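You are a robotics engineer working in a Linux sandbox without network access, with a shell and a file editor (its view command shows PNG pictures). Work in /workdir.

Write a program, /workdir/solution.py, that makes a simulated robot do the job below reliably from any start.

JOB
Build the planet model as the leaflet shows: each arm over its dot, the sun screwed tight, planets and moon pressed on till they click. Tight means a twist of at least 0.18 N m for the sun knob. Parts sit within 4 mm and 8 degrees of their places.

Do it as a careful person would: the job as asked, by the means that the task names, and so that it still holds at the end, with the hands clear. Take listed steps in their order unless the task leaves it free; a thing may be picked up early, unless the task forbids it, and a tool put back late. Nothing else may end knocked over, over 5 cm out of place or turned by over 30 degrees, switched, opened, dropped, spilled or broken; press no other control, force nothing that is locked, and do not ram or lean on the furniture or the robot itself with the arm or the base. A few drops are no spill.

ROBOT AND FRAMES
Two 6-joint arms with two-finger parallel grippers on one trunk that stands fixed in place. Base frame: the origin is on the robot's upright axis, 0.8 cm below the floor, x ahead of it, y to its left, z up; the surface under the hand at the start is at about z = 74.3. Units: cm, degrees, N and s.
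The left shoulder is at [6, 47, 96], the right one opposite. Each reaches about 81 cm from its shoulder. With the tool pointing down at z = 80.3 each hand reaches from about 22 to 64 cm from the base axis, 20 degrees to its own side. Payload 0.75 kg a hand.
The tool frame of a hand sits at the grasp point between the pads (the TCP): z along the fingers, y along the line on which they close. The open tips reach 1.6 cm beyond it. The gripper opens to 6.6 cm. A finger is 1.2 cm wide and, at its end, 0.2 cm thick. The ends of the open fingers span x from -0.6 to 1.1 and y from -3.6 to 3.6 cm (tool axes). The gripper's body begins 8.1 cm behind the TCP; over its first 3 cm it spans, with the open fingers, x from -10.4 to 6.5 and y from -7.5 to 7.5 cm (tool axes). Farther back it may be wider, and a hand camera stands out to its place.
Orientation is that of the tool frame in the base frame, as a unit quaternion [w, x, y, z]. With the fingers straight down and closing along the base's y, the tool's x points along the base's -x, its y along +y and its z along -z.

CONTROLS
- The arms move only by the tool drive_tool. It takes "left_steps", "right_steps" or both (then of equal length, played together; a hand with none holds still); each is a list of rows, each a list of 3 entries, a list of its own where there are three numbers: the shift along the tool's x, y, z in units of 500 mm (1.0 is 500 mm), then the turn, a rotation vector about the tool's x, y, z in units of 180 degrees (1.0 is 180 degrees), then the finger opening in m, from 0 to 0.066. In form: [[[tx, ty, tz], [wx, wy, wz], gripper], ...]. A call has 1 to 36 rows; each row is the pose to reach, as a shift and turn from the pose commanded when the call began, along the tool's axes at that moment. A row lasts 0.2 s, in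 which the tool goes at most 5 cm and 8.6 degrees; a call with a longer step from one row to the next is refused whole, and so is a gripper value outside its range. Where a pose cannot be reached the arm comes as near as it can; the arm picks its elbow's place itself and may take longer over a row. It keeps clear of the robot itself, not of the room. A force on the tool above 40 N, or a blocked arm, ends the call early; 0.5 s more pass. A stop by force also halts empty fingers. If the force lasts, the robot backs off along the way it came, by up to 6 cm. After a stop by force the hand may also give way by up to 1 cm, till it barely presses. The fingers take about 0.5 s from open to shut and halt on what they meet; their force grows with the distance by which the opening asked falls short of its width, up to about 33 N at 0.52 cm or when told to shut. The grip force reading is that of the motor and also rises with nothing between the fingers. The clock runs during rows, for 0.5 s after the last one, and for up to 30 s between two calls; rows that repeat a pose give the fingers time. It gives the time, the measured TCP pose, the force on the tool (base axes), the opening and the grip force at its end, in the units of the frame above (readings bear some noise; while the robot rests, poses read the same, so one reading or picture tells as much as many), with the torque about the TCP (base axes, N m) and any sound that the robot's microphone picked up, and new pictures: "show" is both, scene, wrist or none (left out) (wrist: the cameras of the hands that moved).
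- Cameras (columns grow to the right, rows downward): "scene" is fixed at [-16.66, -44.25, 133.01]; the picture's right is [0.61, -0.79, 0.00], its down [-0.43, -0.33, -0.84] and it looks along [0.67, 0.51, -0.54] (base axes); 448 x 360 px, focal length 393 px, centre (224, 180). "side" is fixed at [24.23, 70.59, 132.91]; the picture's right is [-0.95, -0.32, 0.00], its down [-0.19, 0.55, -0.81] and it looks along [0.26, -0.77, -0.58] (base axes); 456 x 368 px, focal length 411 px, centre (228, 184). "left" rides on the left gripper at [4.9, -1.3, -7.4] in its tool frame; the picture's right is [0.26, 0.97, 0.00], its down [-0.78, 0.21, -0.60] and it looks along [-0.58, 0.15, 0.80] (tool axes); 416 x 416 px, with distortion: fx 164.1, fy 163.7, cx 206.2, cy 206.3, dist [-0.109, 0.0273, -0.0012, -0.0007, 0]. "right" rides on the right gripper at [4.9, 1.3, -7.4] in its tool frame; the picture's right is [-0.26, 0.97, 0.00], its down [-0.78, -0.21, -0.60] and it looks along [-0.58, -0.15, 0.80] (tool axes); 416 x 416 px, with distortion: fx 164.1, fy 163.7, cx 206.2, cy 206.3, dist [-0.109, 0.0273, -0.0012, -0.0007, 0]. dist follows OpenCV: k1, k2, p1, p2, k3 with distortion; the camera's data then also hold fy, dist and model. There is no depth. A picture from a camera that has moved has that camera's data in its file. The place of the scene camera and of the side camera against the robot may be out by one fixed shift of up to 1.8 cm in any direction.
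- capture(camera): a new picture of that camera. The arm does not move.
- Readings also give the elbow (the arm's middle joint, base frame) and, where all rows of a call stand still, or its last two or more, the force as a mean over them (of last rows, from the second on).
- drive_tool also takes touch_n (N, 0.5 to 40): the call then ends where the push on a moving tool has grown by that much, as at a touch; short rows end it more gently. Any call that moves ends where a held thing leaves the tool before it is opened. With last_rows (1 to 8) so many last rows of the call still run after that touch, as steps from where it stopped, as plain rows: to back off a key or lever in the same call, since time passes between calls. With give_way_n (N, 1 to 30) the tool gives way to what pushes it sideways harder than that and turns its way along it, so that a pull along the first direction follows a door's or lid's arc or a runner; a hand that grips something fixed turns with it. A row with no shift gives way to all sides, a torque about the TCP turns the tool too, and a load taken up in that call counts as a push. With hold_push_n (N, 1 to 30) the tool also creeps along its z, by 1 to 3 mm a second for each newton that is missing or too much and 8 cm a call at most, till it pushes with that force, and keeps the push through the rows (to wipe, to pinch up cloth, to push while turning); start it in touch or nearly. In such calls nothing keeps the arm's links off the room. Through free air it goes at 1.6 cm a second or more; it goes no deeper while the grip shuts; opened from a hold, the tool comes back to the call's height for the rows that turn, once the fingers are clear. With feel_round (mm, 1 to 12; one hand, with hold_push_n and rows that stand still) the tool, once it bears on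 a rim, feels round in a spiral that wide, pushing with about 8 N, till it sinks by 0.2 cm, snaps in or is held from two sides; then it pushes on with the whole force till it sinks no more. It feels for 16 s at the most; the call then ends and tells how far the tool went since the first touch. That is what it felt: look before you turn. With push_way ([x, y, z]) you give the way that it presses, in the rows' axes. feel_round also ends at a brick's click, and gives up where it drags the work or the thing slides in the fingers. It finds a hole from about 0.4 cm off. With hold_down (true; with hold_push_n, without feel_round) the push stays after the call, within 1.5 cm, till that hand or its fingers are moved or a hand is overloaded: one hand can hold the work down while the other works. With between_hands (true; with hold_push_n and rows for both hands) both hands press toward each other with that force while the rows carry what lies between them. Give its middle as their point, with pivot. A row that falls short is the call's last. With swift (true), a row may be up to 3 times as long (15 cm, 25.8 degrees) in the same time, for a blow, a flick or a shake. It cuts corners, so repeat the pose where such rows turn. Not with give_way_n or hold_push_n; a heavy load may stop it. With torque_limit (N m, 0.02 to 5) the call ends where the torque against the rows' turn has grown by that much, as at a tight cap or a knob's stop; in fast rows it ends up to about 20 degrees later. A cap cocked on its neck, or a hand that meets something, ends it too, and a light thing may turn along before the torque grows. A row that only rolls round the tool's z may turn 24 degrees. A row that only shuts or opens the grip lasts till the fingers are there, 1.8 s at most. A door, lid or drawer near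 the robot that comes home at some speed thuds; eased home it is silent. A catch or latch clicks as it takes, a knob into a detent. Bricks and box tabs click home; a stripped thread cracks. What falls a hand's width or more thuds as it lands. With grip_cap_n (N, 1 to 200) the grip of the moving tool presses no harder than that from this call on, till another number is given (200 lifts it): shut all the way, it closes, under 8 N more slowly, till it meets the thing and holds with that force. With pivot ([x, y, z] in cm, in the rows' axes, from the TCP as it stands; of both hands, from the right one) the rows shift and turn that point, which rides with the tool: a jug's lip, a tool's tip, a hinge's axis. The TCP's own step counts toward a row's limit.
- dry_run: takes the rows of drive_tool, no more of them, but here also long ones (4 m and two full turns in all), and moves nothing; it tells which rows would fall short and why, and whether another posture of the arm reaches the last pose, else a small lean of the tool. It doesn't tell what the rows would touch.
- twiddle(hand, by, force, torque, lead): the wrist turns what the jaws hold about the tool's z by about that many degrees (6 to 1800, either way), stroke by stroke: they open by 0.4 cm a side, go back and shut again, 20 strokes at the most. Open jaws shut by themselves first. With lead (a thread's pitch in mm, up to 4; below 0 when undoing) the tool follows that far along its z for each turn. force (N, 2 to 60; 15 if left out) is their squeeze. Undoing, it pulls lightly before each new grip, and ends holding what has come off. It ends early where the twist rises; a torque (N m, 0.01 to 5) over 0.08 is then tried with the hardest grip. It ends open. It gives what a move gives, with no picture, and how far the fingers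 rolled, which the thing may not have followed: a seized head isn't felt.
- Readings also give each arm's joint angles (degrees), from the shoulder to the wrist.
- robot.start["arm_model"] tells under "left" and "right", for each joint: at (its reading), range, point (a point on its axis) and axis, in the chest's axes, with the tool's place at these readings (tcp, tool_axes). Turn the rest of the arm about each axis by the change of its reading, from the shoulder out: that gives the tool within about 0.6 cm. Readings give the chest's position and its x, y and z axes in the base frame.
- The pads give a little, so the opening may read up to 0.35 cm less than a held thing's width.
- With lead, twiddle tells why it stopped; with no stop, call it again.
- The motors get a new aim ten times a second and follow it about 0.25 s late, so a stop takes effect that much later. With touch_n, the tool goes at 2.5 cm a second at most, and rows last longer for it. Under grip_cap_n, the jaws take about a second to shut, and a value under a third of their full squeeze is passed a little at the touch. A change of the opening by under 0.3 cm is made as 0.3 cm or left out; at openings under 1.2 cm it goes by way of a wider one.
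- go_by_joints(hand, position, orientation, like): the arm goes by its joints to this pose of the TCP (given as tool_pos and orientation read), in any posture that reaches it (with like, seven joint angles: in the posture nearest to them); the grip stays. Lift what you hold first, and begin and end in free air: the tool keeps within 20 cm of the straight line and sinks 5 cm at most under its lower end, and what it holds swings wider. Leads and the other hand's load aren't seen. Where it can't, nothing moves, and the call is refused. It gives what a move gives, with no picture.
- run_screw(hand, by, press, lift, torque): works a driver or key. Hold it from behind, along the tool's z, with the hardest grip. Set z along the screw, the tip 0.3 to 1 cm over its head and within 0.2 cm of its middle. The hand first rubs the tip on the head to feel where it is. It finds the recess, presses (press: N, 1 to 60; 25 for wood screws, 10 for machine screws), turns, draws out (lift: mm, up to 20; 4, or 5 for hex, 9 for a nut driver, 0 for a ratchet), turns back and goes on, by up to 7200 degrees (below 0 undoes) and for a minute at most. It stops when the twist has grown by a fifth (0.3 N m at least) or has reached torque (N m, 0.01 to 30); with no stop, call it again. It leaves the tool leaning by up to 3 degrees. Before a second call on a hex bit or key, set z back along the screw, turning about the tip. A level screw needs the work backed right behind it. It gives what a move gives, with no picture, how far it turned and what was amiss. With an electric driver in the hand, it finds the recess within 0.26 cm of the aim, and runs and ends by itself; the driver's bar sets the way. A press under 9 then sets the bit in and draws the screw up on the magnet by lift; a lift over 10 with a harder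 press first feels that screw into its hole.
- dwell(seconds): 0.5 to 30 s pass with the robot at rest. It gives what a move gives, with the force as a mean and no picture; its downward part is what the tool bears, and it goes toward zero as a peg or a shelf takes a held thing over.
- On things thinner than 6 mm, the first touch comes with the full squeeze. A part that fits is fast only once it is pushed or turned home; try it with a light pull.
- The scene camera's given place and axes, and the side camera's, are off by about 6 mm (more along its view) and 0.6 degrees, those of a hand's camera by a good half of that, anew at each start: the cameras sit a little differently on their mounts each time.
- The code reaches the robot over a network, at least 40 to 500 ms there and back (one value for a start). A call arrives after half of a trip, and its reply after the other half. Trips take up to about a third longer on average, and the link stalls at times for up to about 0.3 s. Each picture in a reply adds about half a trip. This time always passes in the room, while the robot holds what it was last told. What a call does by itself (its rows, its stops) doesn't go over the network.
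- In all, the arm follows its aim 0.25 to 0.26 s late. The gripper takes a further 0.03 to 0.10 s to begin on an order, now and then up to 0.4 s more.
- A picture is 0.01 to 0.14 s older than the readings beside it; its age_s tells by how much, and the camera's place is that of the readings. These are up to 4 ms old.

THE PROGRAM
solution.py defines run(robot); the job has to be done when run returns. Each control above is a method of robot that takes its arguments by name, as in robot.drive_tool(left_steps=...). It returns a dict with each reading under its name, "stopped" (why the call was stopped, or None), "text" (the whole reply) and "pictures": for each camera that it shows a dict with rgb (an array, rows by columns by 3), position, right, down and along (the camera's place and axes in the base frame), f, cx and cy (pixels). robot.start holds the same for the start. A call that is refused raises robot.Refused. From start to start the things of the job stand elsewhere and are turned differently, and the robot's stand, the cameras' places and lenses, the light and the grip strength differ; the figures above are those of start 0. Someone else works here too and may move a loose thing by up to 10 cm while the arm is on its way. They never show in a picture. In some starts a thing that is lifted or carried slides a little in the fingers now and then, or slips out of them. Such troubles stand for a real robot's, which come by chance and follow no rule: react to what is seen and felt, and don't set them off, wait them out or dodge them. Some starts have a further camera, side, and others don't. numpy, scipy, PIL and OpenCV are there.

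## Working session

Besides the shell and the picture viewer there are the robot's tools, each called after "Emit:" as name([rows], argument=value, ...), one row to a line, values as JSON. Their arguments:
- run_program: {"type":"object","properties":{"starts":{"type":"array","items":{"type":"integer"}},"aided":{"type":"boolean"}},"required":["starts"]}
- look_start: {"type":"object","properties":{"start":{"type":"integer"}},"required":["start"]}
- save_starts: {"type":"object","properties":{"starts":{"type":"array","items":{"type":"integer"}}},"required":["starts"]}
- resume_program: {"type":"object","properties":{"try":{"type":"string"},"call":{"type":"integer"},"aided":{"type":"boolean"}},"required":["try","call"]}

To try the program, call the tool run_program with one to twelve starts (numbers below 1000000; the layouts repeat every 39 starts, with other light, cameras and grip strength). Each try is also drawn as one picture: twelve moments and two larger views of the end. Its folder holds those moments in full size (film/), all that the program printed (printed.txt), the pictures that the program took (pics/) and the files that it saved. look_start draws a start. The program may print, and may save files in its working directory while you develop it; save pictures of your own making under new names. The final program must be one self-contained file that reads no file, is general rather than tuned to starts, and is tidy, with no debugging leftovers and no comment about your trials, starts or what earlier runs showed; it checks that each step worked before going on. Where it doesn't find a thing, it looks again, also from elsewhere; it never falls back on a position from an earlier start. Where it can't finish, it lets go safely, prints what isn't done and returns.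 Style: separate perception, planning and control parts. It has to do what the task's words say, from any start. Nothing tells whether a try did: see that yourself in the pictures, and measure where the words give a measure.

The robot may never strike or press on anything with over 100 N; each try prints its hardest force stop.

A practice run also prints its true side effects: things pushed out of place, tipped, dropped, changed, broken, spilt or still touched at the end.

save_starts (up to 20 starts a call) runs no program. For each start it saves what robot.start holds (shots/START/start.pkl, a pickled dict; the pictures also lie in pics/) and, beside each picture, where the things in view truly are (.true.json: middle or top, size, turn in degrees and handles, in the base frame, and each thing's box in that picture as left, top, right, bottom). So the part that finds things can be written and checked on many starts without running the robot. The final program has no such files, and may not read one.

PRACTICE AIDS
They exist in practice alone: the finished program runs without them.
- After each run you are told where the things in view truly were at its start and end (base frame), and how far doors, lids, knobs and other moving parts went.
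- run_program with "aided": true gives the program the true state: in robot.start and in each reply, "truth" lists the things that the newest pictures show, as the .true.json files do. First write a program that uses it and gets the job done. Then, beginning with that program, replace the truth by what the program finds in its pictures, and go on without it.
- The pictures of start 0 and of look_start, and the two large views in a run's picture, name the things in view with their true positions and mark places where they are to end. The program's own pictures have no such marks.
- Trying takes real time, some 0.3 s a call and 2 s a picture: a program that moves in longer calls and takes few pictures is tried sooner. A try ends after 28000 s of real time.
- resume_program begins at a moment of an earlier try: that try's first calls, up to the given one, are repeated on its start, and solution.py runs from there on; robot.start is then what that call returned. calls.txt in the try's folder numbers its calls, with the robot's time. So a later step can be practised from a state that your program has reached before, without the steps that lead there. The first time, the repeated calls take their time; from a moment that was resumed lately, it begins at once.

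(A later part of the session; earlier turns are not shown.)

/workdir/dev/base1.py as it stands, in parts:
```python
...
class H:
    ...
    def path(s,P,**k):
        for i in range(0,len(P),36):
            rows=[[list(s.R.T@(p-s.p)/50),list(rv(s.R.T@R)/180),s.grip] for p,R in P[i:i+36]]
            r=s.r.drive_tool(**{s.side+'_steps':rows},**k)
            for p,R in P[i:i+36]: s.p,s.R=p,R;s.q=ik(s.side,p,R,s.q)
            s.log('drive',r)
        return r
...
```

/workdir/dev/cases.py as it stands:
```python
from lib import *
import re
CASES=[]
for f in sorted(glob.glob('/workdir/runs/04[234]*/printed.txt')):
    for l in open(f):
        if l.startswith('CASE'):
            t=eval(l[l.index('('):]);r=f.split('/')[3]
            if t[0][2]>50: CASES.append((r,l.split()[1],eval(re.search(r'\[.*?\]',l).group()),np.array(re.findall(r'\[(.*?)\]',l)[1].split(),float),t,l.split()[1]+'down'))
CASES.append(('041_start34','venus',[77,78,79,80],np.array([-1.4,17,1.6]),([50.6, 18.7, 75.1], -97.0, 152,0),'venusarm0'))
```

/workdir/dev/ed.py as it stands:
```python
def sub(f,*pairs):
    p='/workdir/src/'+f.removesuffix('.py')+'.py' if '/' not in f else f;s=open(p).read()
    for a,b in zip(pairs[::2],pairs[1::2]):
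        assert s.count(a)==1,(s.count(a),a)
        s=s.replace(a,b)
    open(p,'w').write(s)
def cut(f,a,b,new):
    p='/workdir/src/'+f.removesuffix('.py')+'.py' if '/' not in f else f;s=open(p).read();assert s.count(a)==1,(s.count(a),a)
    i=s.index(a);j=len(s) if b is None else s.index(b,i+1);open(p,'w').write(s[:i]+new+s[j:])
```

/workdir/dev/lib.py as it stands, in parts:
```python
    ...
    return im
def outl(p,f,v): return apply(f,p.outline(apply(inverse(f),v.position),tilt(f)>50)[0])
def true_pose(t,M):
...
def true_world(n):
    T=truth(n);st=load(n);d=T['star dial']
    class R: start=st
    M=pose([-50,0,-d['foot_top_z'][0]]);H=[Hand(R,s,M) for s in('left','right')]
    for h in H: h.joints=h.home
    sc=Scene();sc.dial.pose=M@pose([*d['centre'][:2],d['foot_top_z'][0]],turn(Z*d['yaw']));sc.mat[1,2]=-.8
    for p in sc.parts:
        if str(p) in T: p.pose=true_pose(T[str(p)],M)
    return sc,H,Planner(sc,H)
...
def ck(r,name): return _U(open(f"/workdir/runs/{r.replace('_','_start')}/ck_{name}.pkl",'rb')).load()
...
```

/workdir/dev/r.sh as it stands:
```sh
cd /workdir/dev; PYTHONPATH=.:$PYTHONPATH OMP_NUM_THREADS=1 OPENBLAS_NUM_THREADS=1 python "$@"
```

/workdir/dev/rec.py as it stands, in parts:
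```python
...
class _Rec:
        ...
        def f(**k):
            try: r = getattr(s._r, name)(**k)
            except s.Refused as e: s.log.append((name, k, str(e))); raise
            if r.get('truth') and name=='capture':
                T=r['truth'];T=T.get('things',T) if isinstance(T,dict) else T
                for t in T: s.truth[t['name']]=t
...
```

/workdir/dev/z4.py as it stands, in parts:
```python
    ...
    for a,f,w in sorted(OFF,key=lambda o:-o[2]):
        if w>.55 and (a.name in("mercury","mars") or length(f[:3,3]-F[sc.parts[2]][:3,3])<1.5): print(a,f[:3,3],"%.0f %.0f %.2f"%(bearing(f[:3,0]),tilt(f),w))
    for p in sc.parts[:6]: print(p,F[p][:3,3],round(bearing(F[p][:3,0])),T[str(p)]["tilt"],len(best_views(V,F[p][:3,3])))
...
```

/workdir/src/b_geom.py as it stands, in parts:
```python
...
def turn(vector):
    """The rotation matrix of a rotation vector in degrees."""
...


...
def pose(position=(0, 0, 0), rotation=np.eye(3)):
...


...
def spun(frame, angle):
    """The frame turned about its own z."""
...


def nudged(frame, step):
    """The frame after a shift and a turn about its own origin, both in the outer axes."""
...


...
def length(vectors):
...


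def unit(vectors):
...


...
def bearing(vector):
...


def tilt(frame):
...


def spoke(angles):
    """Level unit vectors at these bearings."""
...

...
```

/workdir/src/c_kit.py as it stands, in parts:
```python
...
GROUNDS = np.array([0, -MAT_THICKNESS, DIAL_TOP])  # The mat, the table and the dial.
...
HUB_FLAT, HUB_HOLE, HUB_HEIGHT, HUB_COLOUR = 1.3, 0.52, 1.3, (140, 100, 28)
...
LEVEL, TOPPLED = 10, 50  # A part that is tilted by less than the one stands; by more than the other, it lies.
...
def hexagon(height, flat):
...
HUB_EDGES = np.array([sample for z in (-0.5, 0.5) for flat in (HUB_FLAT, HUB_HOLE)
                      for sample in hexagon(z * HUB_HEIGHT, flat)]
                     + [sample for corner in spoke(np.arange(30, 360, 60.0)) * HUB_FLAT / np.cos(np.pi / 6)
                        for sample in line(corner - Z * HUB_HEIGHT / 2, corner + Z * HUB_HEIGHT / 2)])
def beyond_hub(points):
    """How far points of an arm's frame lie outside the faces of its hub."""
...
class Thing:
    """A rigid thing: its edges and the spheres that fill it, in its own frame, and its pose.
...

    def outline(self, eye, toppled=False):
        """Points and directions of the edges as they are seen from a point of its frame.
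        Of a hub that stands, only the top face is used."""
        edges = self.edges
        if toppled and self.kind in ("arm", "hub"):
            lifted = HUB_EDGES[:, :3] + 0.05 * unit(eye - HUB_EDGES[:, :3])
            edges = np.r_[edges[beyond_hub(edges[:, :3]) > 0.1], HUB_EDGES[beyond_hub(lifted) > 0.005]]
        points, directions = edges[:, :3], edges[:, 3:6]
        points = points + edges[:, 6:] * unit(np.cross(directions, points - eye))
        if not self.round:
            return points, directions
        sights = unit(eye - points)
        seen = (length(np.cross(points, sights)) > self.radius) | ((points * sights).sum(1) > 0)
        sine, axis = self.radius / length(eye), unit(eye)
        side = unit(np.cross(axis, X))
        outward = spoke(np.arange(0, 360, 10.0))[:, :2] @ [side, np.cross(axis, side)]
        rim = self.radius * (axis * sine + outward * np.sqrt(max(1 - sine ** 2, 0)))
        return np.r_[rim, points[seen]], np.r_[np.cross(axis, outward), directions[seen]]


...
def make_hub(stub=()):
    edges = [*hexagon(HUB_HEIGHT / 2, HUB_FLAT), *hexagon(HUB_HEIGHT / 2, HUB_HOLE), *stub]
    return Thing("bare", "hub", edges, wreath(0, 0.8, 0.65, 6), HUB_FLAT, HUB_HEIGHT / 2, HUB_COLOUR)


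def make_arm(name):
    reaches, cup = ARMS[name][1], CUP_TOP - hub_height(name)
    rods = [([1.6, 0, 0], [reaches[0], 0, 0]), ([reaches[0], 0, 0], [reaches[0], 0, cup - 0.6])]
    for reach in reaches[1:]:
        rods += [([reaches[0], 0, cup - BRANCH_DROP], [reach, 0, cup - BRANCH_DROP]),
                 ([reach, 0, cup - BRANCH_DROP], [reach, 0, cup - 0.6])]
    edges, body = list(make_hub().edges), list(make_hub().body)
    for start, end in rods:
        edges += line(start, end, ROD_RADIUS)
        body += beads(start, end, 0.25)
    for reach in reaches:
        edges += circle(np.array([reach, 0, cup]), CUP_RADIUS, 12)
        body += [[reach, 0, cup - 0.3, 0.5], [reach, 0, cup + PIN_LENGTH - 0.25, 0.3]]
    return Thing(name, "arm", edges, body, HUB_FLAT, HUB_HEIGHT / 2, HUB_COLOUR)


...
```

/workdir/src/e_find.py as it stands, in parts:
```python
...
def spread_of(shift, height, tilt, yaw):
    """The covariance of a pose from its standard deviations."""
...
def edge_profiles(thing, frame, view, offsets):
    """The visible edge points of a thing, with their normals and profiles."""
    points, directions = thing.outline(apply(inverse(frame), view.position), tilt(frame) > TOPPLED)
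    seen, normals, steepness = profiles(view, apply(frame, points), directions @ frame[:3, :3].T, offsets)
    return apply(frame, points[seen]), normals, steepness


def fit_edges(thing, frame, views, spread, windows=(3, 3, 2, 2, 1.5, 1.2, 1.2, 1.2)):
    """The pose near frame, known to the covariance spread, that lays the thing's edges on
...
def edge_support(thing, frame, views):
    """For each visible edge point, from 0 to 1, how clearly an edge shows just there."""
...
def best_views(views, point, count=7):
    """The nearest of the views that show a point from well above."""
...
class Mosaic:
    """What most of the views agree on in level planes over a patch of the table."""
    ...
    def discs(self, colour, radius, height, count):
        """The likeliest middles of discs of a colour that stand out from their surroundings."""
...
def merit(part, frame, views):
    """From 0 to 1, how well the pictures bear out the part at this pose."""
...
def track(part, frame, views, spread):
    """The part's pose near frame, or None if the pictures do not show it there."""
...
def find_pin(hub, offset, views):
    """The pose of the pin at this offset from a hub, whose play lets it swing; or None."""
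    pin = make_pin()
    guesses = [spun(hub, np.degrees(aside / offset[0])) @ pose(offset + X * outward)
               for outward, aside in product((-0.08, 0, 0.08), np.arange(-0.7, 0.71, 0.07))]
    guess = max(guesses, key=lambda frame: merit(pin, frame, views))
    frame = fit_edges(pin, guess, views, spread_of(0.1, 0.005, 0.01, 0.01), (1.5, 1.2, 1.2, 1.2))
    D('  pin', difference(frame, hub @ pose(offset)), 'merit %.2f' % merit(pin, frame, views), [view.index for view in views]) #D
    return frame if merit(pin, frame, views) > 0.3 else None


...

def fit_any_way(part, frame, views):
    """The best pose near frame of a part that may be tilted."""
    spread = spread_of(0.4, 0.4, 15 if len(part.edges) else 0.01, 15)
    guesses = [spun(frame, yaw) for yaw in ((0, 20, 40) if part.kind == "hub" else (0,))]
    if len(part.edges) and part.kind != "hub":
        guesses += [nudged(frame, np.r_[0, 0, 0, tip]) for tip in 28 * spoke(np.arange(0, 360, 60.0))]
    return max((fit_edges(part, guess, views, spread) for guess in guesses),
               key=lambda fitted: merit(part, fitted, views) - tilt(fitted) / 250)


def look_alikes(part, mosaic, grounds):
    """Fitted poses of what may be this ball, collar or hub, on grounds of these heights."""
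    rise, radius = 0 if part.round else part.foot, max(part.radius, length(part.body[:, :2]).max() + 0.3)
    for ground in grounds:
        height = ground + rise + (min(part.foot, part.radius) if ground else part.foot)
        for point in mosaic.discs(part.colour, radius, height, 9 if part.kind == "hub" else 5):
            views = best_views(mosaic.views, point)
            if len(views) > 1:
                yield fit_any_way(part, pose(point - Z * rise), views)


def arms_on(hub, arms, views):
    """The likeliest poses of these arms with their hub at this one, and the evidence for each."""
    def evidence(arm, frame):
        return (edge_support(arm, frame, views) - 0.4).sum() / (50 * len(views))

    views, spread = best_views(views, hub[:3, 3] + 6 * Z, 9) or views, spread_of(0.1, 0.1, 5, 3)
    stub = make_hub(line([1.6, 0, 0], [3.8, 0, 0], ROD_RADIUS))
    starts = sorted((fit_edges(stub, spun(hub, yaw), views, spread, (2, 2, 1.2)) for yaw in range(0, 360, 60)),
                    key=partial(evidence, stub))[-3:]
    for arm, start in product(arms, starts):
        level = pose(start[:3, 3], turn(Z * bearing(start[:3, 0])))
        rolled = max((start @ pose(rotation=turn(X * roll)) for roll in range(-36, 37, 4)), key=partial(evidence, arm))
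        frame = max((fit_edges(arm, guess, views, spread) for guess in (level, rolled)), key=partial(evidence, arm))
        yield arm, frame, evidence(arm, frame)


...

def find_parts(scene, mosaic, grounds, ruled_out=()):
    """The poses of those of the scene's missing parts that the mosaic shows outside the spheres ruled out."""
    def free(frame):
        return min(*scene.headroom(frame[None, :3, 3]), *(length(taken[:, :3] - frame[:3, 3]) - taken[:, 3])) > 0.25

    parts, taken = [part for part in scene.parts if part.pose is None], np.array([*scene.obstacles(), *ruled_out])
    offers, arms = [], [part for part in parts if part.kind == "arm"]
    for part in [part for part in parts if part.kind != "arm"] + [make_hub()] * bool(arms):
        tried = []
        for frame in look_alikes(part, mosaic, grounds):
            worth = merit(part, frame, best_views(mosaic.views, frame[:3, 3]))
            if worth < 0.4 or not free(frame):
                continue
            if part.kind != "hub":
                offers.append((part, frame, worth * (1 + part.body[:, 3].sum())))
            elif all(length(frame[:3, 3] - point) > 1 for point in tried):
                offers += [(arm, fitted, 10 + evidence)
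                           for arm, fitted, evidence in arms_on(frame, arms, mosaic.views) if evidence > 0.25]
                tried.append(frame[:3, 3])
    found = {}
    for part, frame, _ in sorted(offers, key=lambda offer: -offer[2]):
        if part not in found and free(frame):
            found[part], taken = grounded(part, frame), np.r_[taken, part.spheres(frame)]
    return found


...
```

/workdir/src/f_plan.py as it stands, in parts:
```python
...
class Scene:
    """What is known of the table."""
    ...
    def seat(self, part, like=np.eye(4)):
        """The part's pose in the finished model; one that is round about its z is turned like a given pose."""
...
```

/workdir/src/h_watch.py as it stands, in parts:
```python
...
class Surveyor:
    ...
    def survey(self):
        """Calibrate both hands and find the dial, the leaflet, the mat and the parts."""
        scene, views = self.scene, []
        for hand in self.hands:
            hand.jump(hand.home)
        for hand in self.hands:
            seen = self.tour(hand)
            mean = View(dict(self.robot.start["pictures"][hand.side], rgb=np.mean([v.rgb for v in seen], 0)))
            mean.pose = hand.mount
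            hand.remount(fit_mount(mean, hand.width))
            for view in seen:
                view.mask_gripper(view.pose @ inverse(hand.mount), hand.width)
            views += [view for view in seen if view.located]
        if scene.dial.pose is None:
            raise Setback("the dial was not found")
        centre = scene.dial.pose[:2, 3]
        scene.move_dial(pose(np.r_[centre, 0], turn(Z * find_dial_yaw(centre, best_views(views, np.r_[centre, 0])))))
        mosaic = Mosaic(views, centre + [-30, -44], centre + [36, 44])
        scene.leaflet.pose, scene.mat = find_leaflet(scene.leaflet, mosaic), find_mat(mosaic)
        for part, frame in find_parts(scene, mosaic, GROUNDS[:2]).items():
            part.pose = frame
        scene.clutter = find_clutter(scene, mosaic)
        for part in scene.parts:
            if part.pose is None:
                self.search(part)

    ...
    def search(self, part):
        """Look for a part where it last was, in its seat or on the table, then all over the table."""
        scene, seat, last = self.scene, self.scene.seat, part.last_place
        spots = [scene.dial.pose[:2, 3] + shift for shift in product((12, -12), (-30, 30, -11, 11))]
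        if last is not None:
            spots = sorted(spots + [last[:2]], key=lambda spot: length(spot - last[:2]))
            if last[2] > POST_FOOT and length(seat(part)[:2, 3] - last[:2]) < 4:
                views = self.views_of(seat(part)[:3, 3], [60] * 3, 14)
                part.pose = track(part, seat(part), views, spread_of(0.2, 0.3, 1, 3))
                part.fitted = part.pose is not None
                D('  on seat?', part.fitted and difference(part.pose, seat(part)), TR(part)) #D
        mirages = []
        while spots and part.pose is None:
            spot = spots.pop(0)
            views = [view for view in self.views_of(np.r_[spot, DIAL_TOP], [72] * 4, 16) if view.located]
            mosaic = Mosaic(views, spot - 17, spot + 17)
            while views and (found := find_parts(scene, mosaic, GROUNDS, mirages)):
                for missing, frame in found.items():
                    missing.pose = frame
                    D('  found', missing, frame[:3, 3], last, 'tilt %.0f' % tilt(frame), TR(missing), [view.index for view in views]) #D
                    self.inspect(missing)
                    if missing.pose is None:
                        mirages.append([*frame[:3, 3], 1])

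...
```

View /workdir/tmp/a.png

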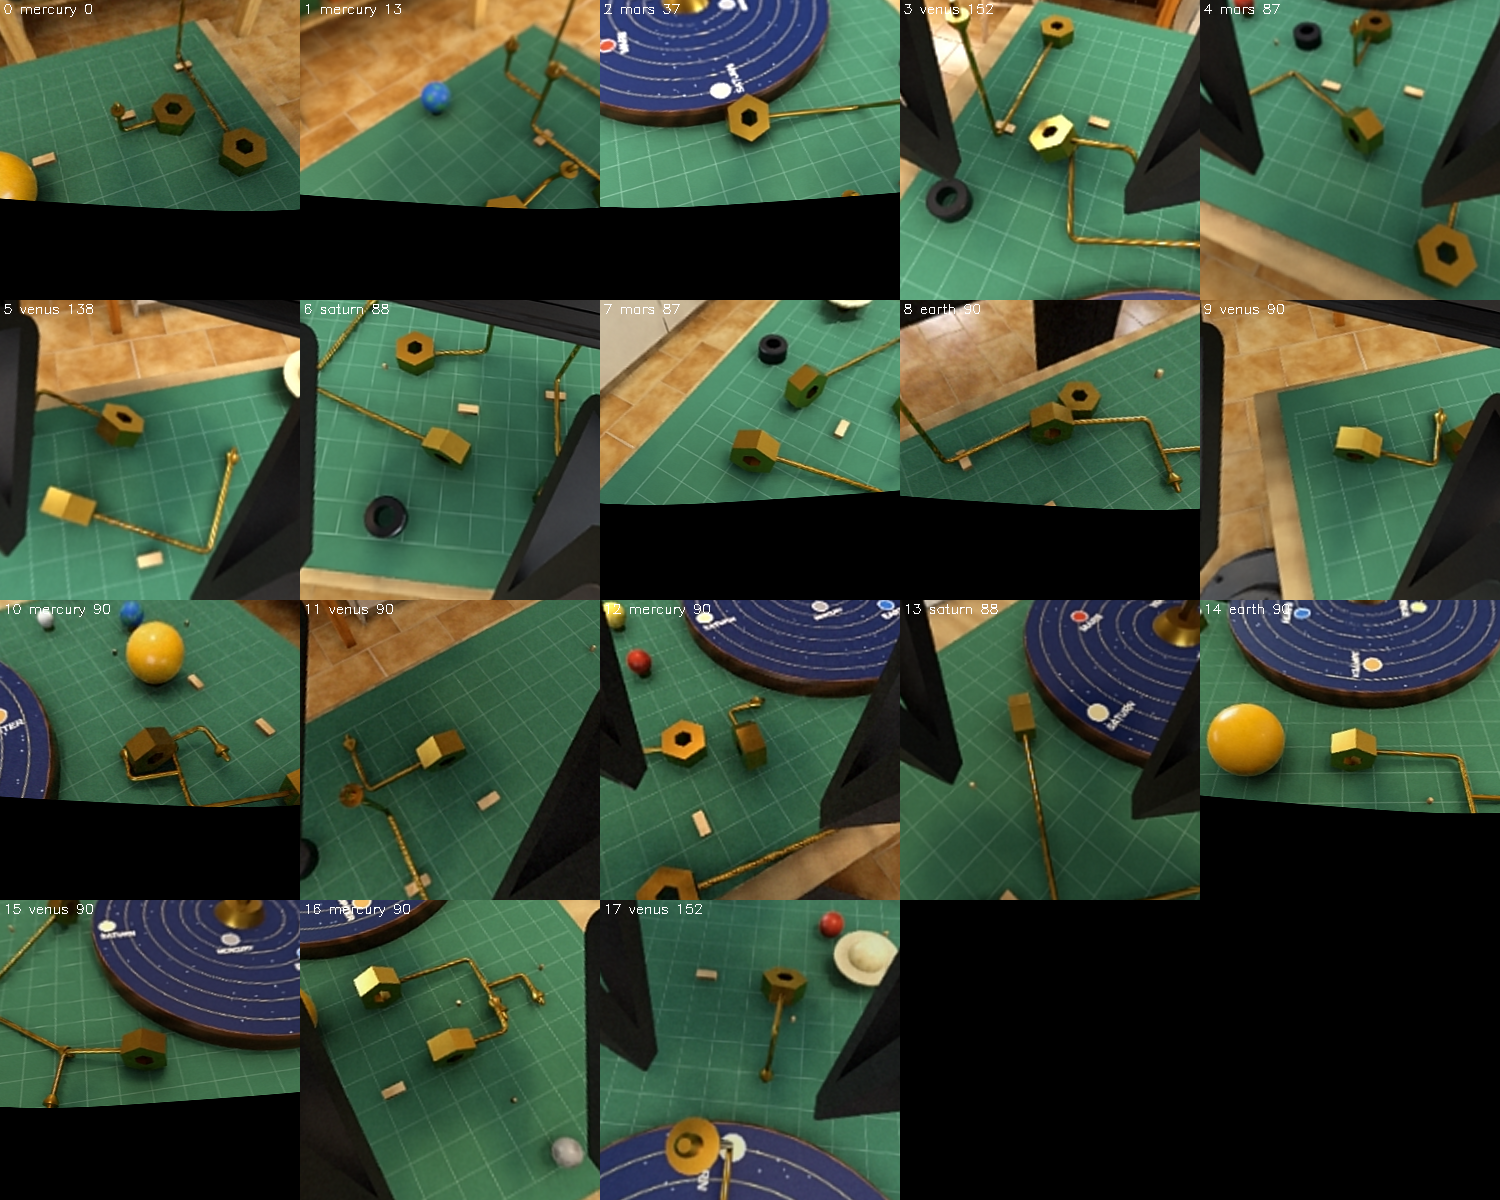

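```bash
cd /workdir && python - <<'E'
import sys; sys.path.insert(0,'dev')
from ed import *
cut('c_kit','    def outline(self','        points, directions = edges[:, :3]','''    def outline(self, eye, up):
        """Points and directions of the edges as they are seen from a point of its frame.
        The faces of a hub mirror the ground and do not show, unless they look up."""
        edges = self.edges
        if self.kind in ("arm", "hub"):
            seen, lit = (beyond_hub(HUB_EDGES[:, :3] + 0.05 * way) for way in (unit(eye), up))
            edges = np.r_[HUB_EDGES[(seen > 0.002) & (lit > 0.02)], edges]
''')
sub('c_kit','''    edges = [*hexagon(HUB_HEIGHT / 2, HUB_FLAT), *hexagon(HUB_HEIGHT / 2, HUB_HOLE), *stub]
    return Thing("bare", "hub", edges,''','''    return Thing("bare", "hub", stub,''','edges, body = list(make_hub().edges), list(make_hub().body)','edges, body = [], list(make_hub().body)')
sub('e_find',', tilt(frame) > TOPPLED)',', frame[2, :3])',
'''        rolled = max((start @ pose(rotation=turn(X * roll)) for roll in range(-36, 37, 4)), key=partial(evidence, arm))
''','''        rolled = max((start @ pose(rotation=turn(X * roll)) for roll in np.r_[-36:37:4, 144:217:4]),
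                     key=partial(evidence, arm))
''','def find_parts(scene, mosaic, grounds, ruled_out=()):','def find_parts(scene, mosaic, fallen=False, ruled_out=()):','look_alikes(part, mosaic, grounds):\n            worth','look_alikes(part, mosaic, fallen):\n            worth')
cut('e_find','def fit_any_way','def arms_on','''def fit_any_way(part, frame, views):
    """The best pose near frame of a part that may be tilted."""
    guesses = [frame]
    if part.kind == "hub":
        guesses = [nudged(spun(frame, spin), [0, 0, 0, 0, 0, yaw])
                   for spin in (0, 20, 40) for yaw in range(0, 180, 30 if tilt(frame) > TOPPLED else 180)]
    elif len(part.edges):
        guesses += [nudged(frame, np.r_[0, 0, 0, tip]) for tip in 28 * spoke(np.arange(0, 360, 60.0))]
    spread = spread_of(0.4, 0.4, 15 if len(guesses) > 1 else 0.01, 15)
    return max((fit_edges(part, guess, views, spread) for guess in guesses),
               key=lambda fitted: merit(part, fitted, views) - min(tilt(fitted), TOPPLED) / 250)


def look_alikes(part, mosaic, fallen):
    """Fitted poses of what may be this ball, collar or hub.
    One that has fallen may also be on the dial, and a hub on its side."""
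    rise, radius = 0 if part.round else part.foot, max(part.radius, length(part.body[:, :2]).max() + 0.3)
    for ground in GROUNDS[:2 + fallen]:
        postures = [(min(part.foot, part.radius) if ground else part.foot, rise, radius, 0)]
        if fallen and part.kind == "hub":
            postures.append((1.45, 1.0, 0.75, 90))
        for height, above, size, slant in postures:
            for point in mosaic.discs(part.colour, size, ground + height + above, 9 if part.kind == "hub" else 5):
                views = best_views(mosaic.views, point)
                if len(views) > 1:
                    yield fit_any_way(part, pose(point - Z * above, turn(X * slant)), views)


''')
sub('h_watch','find_parts(scene, mosaic, GROUNDS[:2])','find_parts(scene, mosaic)','find_parts(scene, mosaic, GROUNDS, mirages)','find_parts(scene, mosaic, True, mirages)')
sub('/workdir/dev/lib.py',"tilt(f)>50","f[2,:3]")
E
cat > /tmp/a.py <<'E'
from cases import *
ims=[]
for k,(r,n,I,pt,t,c) in enumerate(CASES):
    if k%2!=int(sys.argv[1]): continue
    S=ck(r.replace('start',''),c);VV=views(r);V=[VV[i] for i in I if VV[i].located];sc=S.scene
    sc.parts=[p for p in sc.parts if p.pose is not None and str(p)!=n+' arm']+[make_arm(n)];p=sc.parts[-1];t0=time.time()
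    F=find_parts(sc,Mosaic(V,pt[:2]-17,pt[:2]+17),True);f=F.get(p)
    if f is None: print(k,n,t[1:3],'none',len(V));continue
    g=track(p,fit_any_way(p,f,V),V,spread_of(.3,.3,.01,.01))
    print(k,n,t[1:3],'%.0f %.0f'%(bearing(f[:,0]),tilt(f)),f[:3,3],'merit %.2f'%merit(p,f,V),g is not None and '%.0f'%tilt(g),'%.0fs'%(time.time()-t0))
E
(sh dev/r.sh /tmp/a.py 0 & sh dev/r.sh /tmp/a.py 1; wait) | sort -n
```

```text
0 mercury (-3.0, 0) 0 1 [-14.29 -27.86   0.66] merit 0.84 1 12s
1 mercury (-179.0, 13) 180 12 [ -6.7  -28.94   0.93] merit 0.81 12 12s
2 mars (177.0, 37) 175 37 [-0.79  8.1   1.37] merit 0.93 37 8s
3 venus (-6.0, 152) -9 151 [-11.47  12.29   1.2 ] merit 0.91 151 10s
4 mars (-26.0, 87) -30 88 [-10.99  18.66   1.5 ] merit 0.89 88 9s
5 venus (154.0, 138) 150 138 [-7.45 23.09  1.36] merit 0.89 139 8s
6 saturn (-26.0, 88) -22 88 [-4.12 22.44  1.51] merit 0.92 88 11s
7 mars (-78.0, 87) -74 88 [-10.48  22.8    1.5 ] merit 0.59 86 8s
8 earth (64.0, 90) 67 91 [-15.96 -26.56   1.51] merit 0.82 91 10s
9 venus (-28.0, 90) -25 90 [-16.57  24.19   1.47] merit 0.78 90 8s
10 mercury (-98.0, 90) -94 91 [ -9.18 -21.     1.51] merit 0.83 91 10s
11 venus (174.0, 90) 173 91 [-8.07 20.76  1.48] merit 0.83 90 9s
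12 mercury (-5.0, 90) -6 93 [-16.45   8.12   1.47] merit 0.76 93 13s
13 saturn (145.0, 88) 142 158 [ 3.8  10.92  1.14] merit 0.63 158 12s
14 earth (2.0, 90) -1 90 [ -1.36 -21.28   1.49] merit 0.84 90 7s
15 venus (80.0, 90) 77 91 [-11.97   6.14   1.5 ] merit 0.83 91 9s
16 mercury (-3.0, 90) -6 91 [  1.02 -27.18   1.51] merit 0.82 91 11s
17 venus (-97.0, 152) -96 151 [ 0.37 21.92  1.21] merit 0.89 151 10s
```

```bash
cd /workdir && cat > /tmp/b.py <<'E'
from cases import *
r,n,I,pt,t,c=CASES[13]
S=ck(r.replace('start',''),c);VV=views(r);V=[VV[i] for i in I if VV[i].located];sc=S.scene;p=make_arm(n);M=Mosaic(V,pt[:2]-17,pt[:2]+17);h=make_hub()
for f in look_alikes(h,M,True):
    if length(f[:2,3]-[3.8,10.9])<3:
        print(f[:3,3],'%.0f %.2f'%(tilt(f),merit(h,f,V)),[(int(tilt(g)),round(e,2)) for _,g,e in arms_on(f,[p],V)])
E
sh dev/r.sh /tmp/b.py
```

```text
[ 3.7  10.9   1.34] 3 0.44 [(12, np.float32(0.18)), (11, np.float32(-0.01)), (157, np.float32(1.03))]
[ 3.76 10.95  1.5 ] 90 0.89 [(90, np.float32(-0.09)), (7, np.float32(0.7)), (88, np.float32(1.79))]
[ 3.76 10.95  1.49] 90 0.89 [(90, np.float32(-0.09)), (7, np.float32(0.7)), (88, np.float32(1.79))]
[ 3.57 10.48  2.15] 20 0.42 [(23, np.float32(0.05)), (174, np.float32(0.08)), (32, np.float32(0.31))]
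[ 3.75 10.12  2.59] 108 0.46 [(69, np.float32(-0.05)), (109, np.float32(0.02)), (108, np.float32(0.13))]
```

```bash
cd /workdir && python - <<'E'
import sys; sys.path.insert(0,'dev')
from ed import *
sub('e_find','''        tried = []
        for frame in look_alikes(part, mosaic, fallen):
            worth = merit(part, frame, best_views(mosaic.views, frame[:3, 3]))
''','''        tried, rated = [], [(merit(part, frame, best_views(mosaic.views, frame[:3, 3])), frame)
                            for frame in look_alikes(part, mosaic, fallen)]
        for worth, frame in sorted(rated, key=lambda pair: -pair[0]):
''')
E
cat > /tmp/b.py <<'E'
from lib import *
R=[]
for r in sorted(glob.glob('/workdir/runs/041*')):
    VV=views(r.split('/')[-1]);k=0;o=''
    for i,d in enumerate(VV.raw):
        if d['by']!='thread': continue
        sc=Scene();sc.dial.pose=d['poses']['star dial'];v=VV[i];s=''
        for j in (k,k+1):
            if j>6: continue
            p=sc.parts[j];p.fitted=True;f=track(p,sc.seat(p),[v],spread_of(.1,.1,1,2))
            if f is None: s+=' none';continue
            s+=' %.2f'%merit(p,f,[v])
            if j<6:
                p.kind='rod';e=edge_support(p,f,[v]);s+='/%.2f(%d)'%(e.mean() if len(e) else -1,len(e))
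            else: s+='/%.2f'%length(f[:2,3]-sc.seat(p)[:2,3])
        o+=s+' |';k+=1
    print(o)
E
sh dev/r.sh /tmp/b.py
```

```text
 0.78/1.00(33) 0.30/0.06(88) | 0.65/0.84(104) none | 0.80/0.84(96) 0.31/0.10(121) | 0.82/0.87(122) 0.61/0.20(26) | 0.66/0.85(58) 0.46/0.45(40) | 0.67/0.67(40) none | 0.55/0.14 |
 0.69/1.00(29) 0.33/0.17(116) | 0.65/0.88(116) 0.32/0.19(79) | 0.87/0.95(94) 0.31/0.11(122) | 0.64/0.84(122) 0.37/0.25(58) | 0.85/0.86(58) 0.57/0.14(40) | 0.71/0.79(40) none | 0.76/0.07 |
 0.82/1.00(41) 0.35/0.12(89) | 0.70/1.00(28) none | 0.85/0.94(96) 0.36/0.17(122) | 0.88/0.89(122) 0.54/0.16(48) | 0.43/0.09(58) 0.52/0.18(40) |
 0.84/1.00(33) 0.39/0.21(116) | 0.87/0.96(116) 0.52/0.09(21) | 0.88/0.96(96) 0.31/0.06(122) | 0.85/0.90(122) 0.50/0.12(44) | 0.76/0.84(58) 0.54/0.21(38) | 0.68/0.69(40) none | 0.55/0.24 |
 0.82/1.00(25) 0.36/0.19(116) | 0.70/0.84(116) none | 0.87/0.92(96) 0.64/0.06(17) | 0.64/0.79(122) 0.33/0.14(58) | 0.87/0.90(55) 0.55/0.23(40) | 0.82/0.72(40) 0.30/0.12 | 0.67/0.09 |
 0.78/1.00(38) 0.35/0.19(116) | 0.83/1.00(33) 0.35/0.10(96) | 0.83/0.92(96) 0.50/0.16(32) | 0.72/0.82(122) 0.51/0.25(26) | 0.76/0.82(58) 0.53/0.12(40) | 0.78/0.72(40) 0.56/0.17 | 0.69/0.03 |
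 0.78/0.97(44) 0.31/0.11(116) | 0.86/1.00(38) 0.34/0.09(96) | 0.59/0.78(93) 0.49/0.60(8) | 0.82/0.85(122) 0.50/0.10(40) | 0.76/0.76(58) 0.52/0.18(40) | 0.79/0.67(40) 0.32/0.16 | 0.46/0.21 |
 0.79/1.00(29) 0.36/0.17(116) | 0.82/0.97(25) 0.35/0.11(96) | 0.85/0.93(96) 0.30/0.10(122) | 0.71/0.89(122) 0.36/0.18(58) | 0.79/0.76(58) 0.53/0.08(40) | 0.69/0.73(40) none | 0.68/0.06 |
 0.75/0.98(51) 0.44/0.34(116) | 0.80/1.00(17) 0.35/0.12(96) | 0.82/0.93(96) 0.31/0.13(122) | 0.82/0.89(122) 0.52/0.19(44) | 0.83/0.80(58) 0.57/0.18(40) | 0.73/0.73(40) none | 0.54/0.12 |
 0.72/0.99(35) 0.31/0.14(116) | 0.74/1.00(17) 0.33/0.10(96) | 0.86/0.95(96) 0.35/0.16(120) | 0.72/0.88(87) 0.30/0.14(58) | 0.85/0.90(58) 0.56/0.13(40) | 0.82/0.91(39) 0.39/0.53 | 0.65/0.03 |
 0.85/1.00(47) 0.33/0.14(116) | 0.84/0.98(28) 0.36/0.10(96) | 0.83/0.89(96) 0.55/0.11(29) | 0.71/0.91(122) 0.35/0.21(58) | 0.82/0.79(58) 0.57/0.24(40) | 0.84/0.74(40) 0.56/0.16 | 0.65/0.04 |
 0.76/1.00(6) 0.31/0.12(113) | 0.81/1.00(19) 0.34/0.09(96) | 0.82/0.93(96) 0.31/0.10(122) | 0.86/0.88(122) 0.47/0.10(41) | 0.82/0.84(58) 0.52/0.14(40) | 0.78/0.68(40) 0.36/0.20 | 0.62/0.12 |
```

```bash
cd /workdir; ls; wc -l src/*; cat src/a_head.py src/c_kit.py
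```

```text
__pycache__
bak
dev
dg.sh
mk.sh
pics
pr.sh
runs
shots
solution.py
src
start0
tmp
tools.py
    26 src/a_head.py
   148 src/b_geom.py
   196 src/c_kit.py
   341 src/d_view.py
   334 src/e_find.py
   456 src/f_plan.py
   181 src/g_hand.py
   141 src/h_watch.py
   311 src/i_build.py
  2134 total
"""Build the planet model: six arms on the hexagonal post, the collar, the sun and the balls.

The joint readings are only roughly true, so every hand picture is located against the
grid of the cutting mat and the rings of the dial, and these fixes calibrate the arms as
the work goes on. Poses are 4 x 4 matrices in the mat's frame (z = 0 on its top); units
are cm, degrees and N.

The file has five parts: the kit, geometry, perception, planning and control.
"""
from collections import namedtuple
from functools import lru_cache, partial
from itertools import cycle, product

import cv2
import numpy as np
from scipy import ndimage
from scipy.spatial.distance import cdist
from scipy.spatial.transform import Rotation


class Setback(Exception):
    """A step did not work; it may be tried again."""


class Blocked(Setback):
    """There is no plan for a part as things stand."""


# ======================================================================================
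# The kit
# ======================================================================================

GRID_PITCH, MAT_THICKNESS, MAT_COLOUR = 2.0, 0.8, np.array([74, 128, 92])
MAT_PEGS = np.array([(5.3, -27.4), (5.3, -20), (5.3, 20), (12.2, -27.4), (12.2, -20), (12.2, 20), (12.2, 28)])
DIAL_RADIUS, DIAL_TOP, DOT_RADIUS = 12.8, 1.62, 0.75
GROUNDS = np.array([0, -MAT_THICKNESS, DIAL_TOP])  # The mat, the table and the dial.
RING_RADII = np.array([11.4, 9.825, 8.25, 6.675, 5.1, 3.725])
POST_FOOT, POST_SHOULDER, POST_TOP = 2.62, 10.4, 12.7
HUB_FLAT, HUB_HOLE, HUB_HEIGHT, HUB_COLOUR = 1.3, 0.52, 1.3, (140, 100, 28)
COLLAR_COLOUR, SUN_COLOUR = (48, 45, 42), (242, 188, 40)
# Polished faces run from dark to glaring with the light.
SHADES = {HUB_COLOUR: [(60, 42, 12), (95, 66, 18), (200, 145, 40), (250, 195, 70), (255, 230, 150), (255, 250, 225)],
          COLLAR_COLOUR: [(90, 83, 75), (150, 138, 122)], SUN_COLOUR: [(215, 145, 15)]}
ROD_RADIUS, BRANCH_DROP, CUP_RADIUS, CUP_TOP, PIN_LENGTH = 0.15, 2.2, 0.45, 11.94, 0.7
SOCKET_RADIUS, CLICK_TRAVEL, RING_RADIUS = 0.5, 0.09, 2.2
KNOB_BASE, COLLAR_HEIGHT, SCREW_PITCH, THREAD_LENGTH = 0.95, 1.2, 0.1, 0.63
LEVEL, TOPPLED = 10, 50  # A part that is tilted by less than the one stands; by more than the other, it lies.
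LEAFLET_WIDTH, LEAFLET_RISE = 42.0, np.array([15.0, 0, 26.0])

# From the bottom up: the bearing of the arm's dot, and how far out its pins stand.
ARMS = {"saturn": (180, [11.6]), "jupiter": (0, [10.0]), "mars": (120, [8.4]),
        "earth": (300, [6.8, 9.8]), "venus": (60, [5.2]), "mercury": (240, [3.8])}
# In the leaflet's order: the radius, the height of the middle and the colour.
BALLS = {"sun": (2.1, 2.2, SUN_COLOUR),
         "venus": (1.0, 1.3, (240, 217, 88)), "mercury": (0.8, 1.1, (160, 154, 142)),
         "mars": (0.9, 1.22, (192, 68, 43)), "moon": (0.7, 0.93, (245, 240, 227)),
         "earth": (1.0, 1.4, (63, 125, 187)),
         "saturn": (1.3, 1.6, (239, 226, 164)), "jupiter": (1.6, 1.9, (238, 181, 105))}


def line(start, end, radius=0.0, pitch=0.3):
    """Samples of a sharp edge, or of both flanks of a rod: point, direction, signed radius."""
    start, end = np.array(start, float), np.array(end, float)
    count = int(length(end - start) / pitch) + 1
    return [np.r_[start + (end - start) * (k + 0.5) / count, unit(end - start), flank]
            for k in range(count) for flank in {radius, -radius}]


def circle(centre, radius, count=24):
    return [np.r_[centre + radius * spoke(angle), spoke(angle + 90), 0]
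            for angle in np.arange(count) * 360 / count]


def hexagon(height, flat):
    corners = Z * height + spoke(np.arange(30, 391, 60.0)) * flat / np.cos(np.pi / 6)
    return [sample for a, b in zip(corners, corners[1:]) for sample in line(a, b)]


def beads(start, end, radius):
    """Spheres (centre, radius) that fill a rod."""
    count = int(length(np.subtract(end, start)) / max(radius, 0.5)) + 2
    return [np.r_[point, radius] for point in np.linspace(start, end, count)]


def placed(frame, spheres):
    return np.c_[apply(frame, spheres[:, :3]), spheres[:, 3]]


def wreath(centre, radius, thickness, count=12):
    return [np.r_[centre + radius * spoke(angle), thickness] for angle in np.arange(count) * 360 / count]


HUB_EDGES = np.array([sample for z in (-0.5, 0.5) for flat in (HUB_FLAT, HUB_HOLE)
                      for sample in hexagon(z * HUB_HEIGHT, flat)]
                     + [sample for corner in spoke(np.arange(30, 360, 60.0)) * HUB_FLAT / np.cos(np.pi / 6)
                        for sample in line(corner - Z * HUB_HEIGHT / 2, corner + Z * HUB_HEIGHT / 2)])


def beyond_hub(points):
    """How far points of an arm's frame lie outside the faces of its hub."""
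    across = (points @ spoke(np.arange(0, 360, 60.0)).T).max(1)
    return np.maximum(across - HUB_FLAT, np.abs(points[:, 2]) - HUB_HEIGHT / 2)


class Thing:
    """A rigid thing: its edges and the spheres that fill it, in its own frame, and its pose.

    radius is half the width at which it is gripped; a round thing is a sphere of that
    radius on a socket. foot is the height of its origin when it stands, and base the
    radius on which it stands. A part is fitted when it is on the model, and fast once it
    has been pushed or screwed home.
    """

    def __init__(self, name, kind, edges, body, radius=0.0, foot=0.0, colour=None):
        self.name, self.kind, self.radius, self.foot, self.colour = name, kind, radius, foot, colour
        self.edges, self.body = np.reshape(edges, (-1, 7)), np.array(body)
        self.round = kind in ("ball", "knob")
        self.span = 2 * (RING_RADIUS if str(self) == "saturn ball" else radius)
        self.base, self.depth = {"ball": SOCKET_RADIUS, "knob": KNOB_BASE}.get(kind, radius), 0.9
        self.pose, self.last_place, self.fitted, self.fast = None, None, False, False

    def __str__(self):
        return f"{self.name} {self.kind}"

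    def lose(self):
        if self.pose is not None:
            self.pose, self.last_place, self.fitted = None, self.pose[:3, 3], False

    def spheres(self, frame=None):
        return placed(self.pose if frame is None else frame, self.body)

    def rest_height(self, frame):
        """How high its origin is when it rests on level ground, turned like frame."""
        cosine, sine = frame[2, 2], length(frame[2, :2])
        if self.kind == "arm":
            return (HUB_EDGES[:, :3] @ frame[2, :3]).max()
        return max(self.foot * cosine + self.base * sine, self.span / 2 * sine, self.radius * self.round)

    def outline(self, eye, up):
        """Points and directions of the edges as they are seen from a point of its frame.
        The faces of a hub mirror the ground and do not show, unless they look up."""
        edges = self.edges
        if self.kind in ("arm", "hub"):
            seen, lit = (beyond_hub(HUB_EDGES[:, :3] + 0.05 * way) for way in (unit(eye), up))
            edges = np.r_[HUB_EDGES[(seen > 0.002) & (lit > 0.02)], edges]
        points, directions = edges[:, :3], edges[:, 3:6]
        points = points + edges[:, 6:] * unit(np.cross(directions, points - eye))
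        if not self.round:
            return points, directions
        sights = unit(eye - points)
        seen = (length(np.cross(points, sights)) > self.radius) | ((points * sights).sum(1) > 0)
        sine, axis = self.radius / length(eye), unit(eye)
        side = unit(np.cross(axis, X))
        outward = spoke(np.arange(0, 360, 10.0))[:, :2] @ [side, np.cross(axis, side)]
        rim = self.radius * (axis * sine + outward * np.sqrt(max(1 - sine ** 2, 0)))
        return np.r_[rim, points[seen]], np.r_[np.cross(axis, outward), directions[seen]]


def hub_height(name):
    """The height of the middle of an arm's hub in the finished model."""
    return POST_FOOT + (list(ARMS).index(name) + 0.5) * HUB_HEIGHT


def make_hub(stub=()):
    return Thing("bare", "hub", stub, wreath(0, 0.8, 0.65, 6), HUB_FLAT, HUB_HEIGHT / 2, HUB_COLOUR)


def make_arm(name):
    reaches, cup = ARMS[name][1], CUP_TOP - hub_height(name)
    rods = [([1.6, 0, 0], [reaches[0], 0, 0]), ([reaches[0], 0, 0], [reaches[0], 0, cup - 0.6])]
    for reach in reaches[1:]:
        rods += [([reaches[0], 0, cup - BRANCH_DROP], [reach, 0, cup - BRANCH_DROP]),
                 ([reach, 0, cup - BRANCH_DROP], [reach, 0, cup - 0.6])]
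    edges, body = [], list(make_hub().body)
    for start, end in rods:
        edges += line(start, end, ROD_RADIUS)
        body += beads(start, end, 0.25)
    for reach in reaches:
        edges += circle(np.array([reach, 0, cup]), CUP_RADIUS, 12)
        body += [[reach, 0, cup - 0.3, 0.5], [reach, 0, cup + PIN_LENGTH - 0.25, 0.3]]
    return Thing(name, "arm", edges, body, HUB_FLAT, HUB_HEIGHT / 2, HUB_COLOUR)


def make_ball(name):
    radius, foot, colour = BALLS[name]
    edges, body = [], [[0, 0, 0, radius], [0, 0, SOCKET_RADIUS - foot, SOCKET_RADIUS]]
    if name == "saturn":
        edges, body = circle(0 * Z, RING_RADIUS, 48), body + wreath(0, 1.9, 0.3, 20)
    return Thing(name, "knob" if name == "sun" else "ball", edges, body, radius, foot, colour)


def make_pin():
    """The top of an arm, with its origin where a ball comes to sit."""
    edges = circle(0 * Z, CUP_RADIUS, 20) + line(-2.2 * Z, -0.7 * Z, ROD_RADIUS, 0.5)
    return Thing("upright", "pin", edges, [[0, 0, 0, PIN_LENGTH]], CUP_RADIUS, 0, HUB_COLOUR)


def make_collar():
    edges = circle(0.6 * Z, 1.2) + circle(-0.6 * Z, 1.2) + circle(0.6 * Z, 0.6) + line(-0.6 * Z, 0.6 * Z, 1.2)
    return Thing("spacer", "collar", edges, wreath(0, 0.6, 0.6, 6), 1.2, 0.6, COLLAR_COLOUR)


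def make_dial():
    body = beads(POST_FOOT * Z, (POST_TOP - 0.6) * Z, 0.6) + wreath(DIAL_TOP * Z, 1.0, 1.0, 6)
    return Thing("star", "dial", [], body + wreath(0.6 * Z, DIAL_RADIUS - 0.4, 0.7, 90))


def make_leaflet():
    left, right = Y * LEAFLET_WIDTH / 2, -Y * LEAFLET_WIDTH / 2
    edges = line(left, right, pitch=1.0)
    for corner in (left, right):
        edges += line(corner, corner + LEAFLET_RISE, pitch=1.0)
    body, behind = [], np.cross(Y, unit(LEAFLET_RISE))
    for share in np.linspace(0.04, 0.96, 13):
        row = share * LEAFLET_RISE + 1.3 * behind
        body += [np.r_[point, 1.8] for point in np.linspace(row + left - Y, row + right + Y, 18)]
    return Thing("standing", "leaflet", edges, body)


def make_parts():
    """The loose parts in the order in which the leaflet has them fitted."""
    return [make_arm(name) for name in ARMS] + [make_collar()] + [make_ball(name) for name in BALLS]
```

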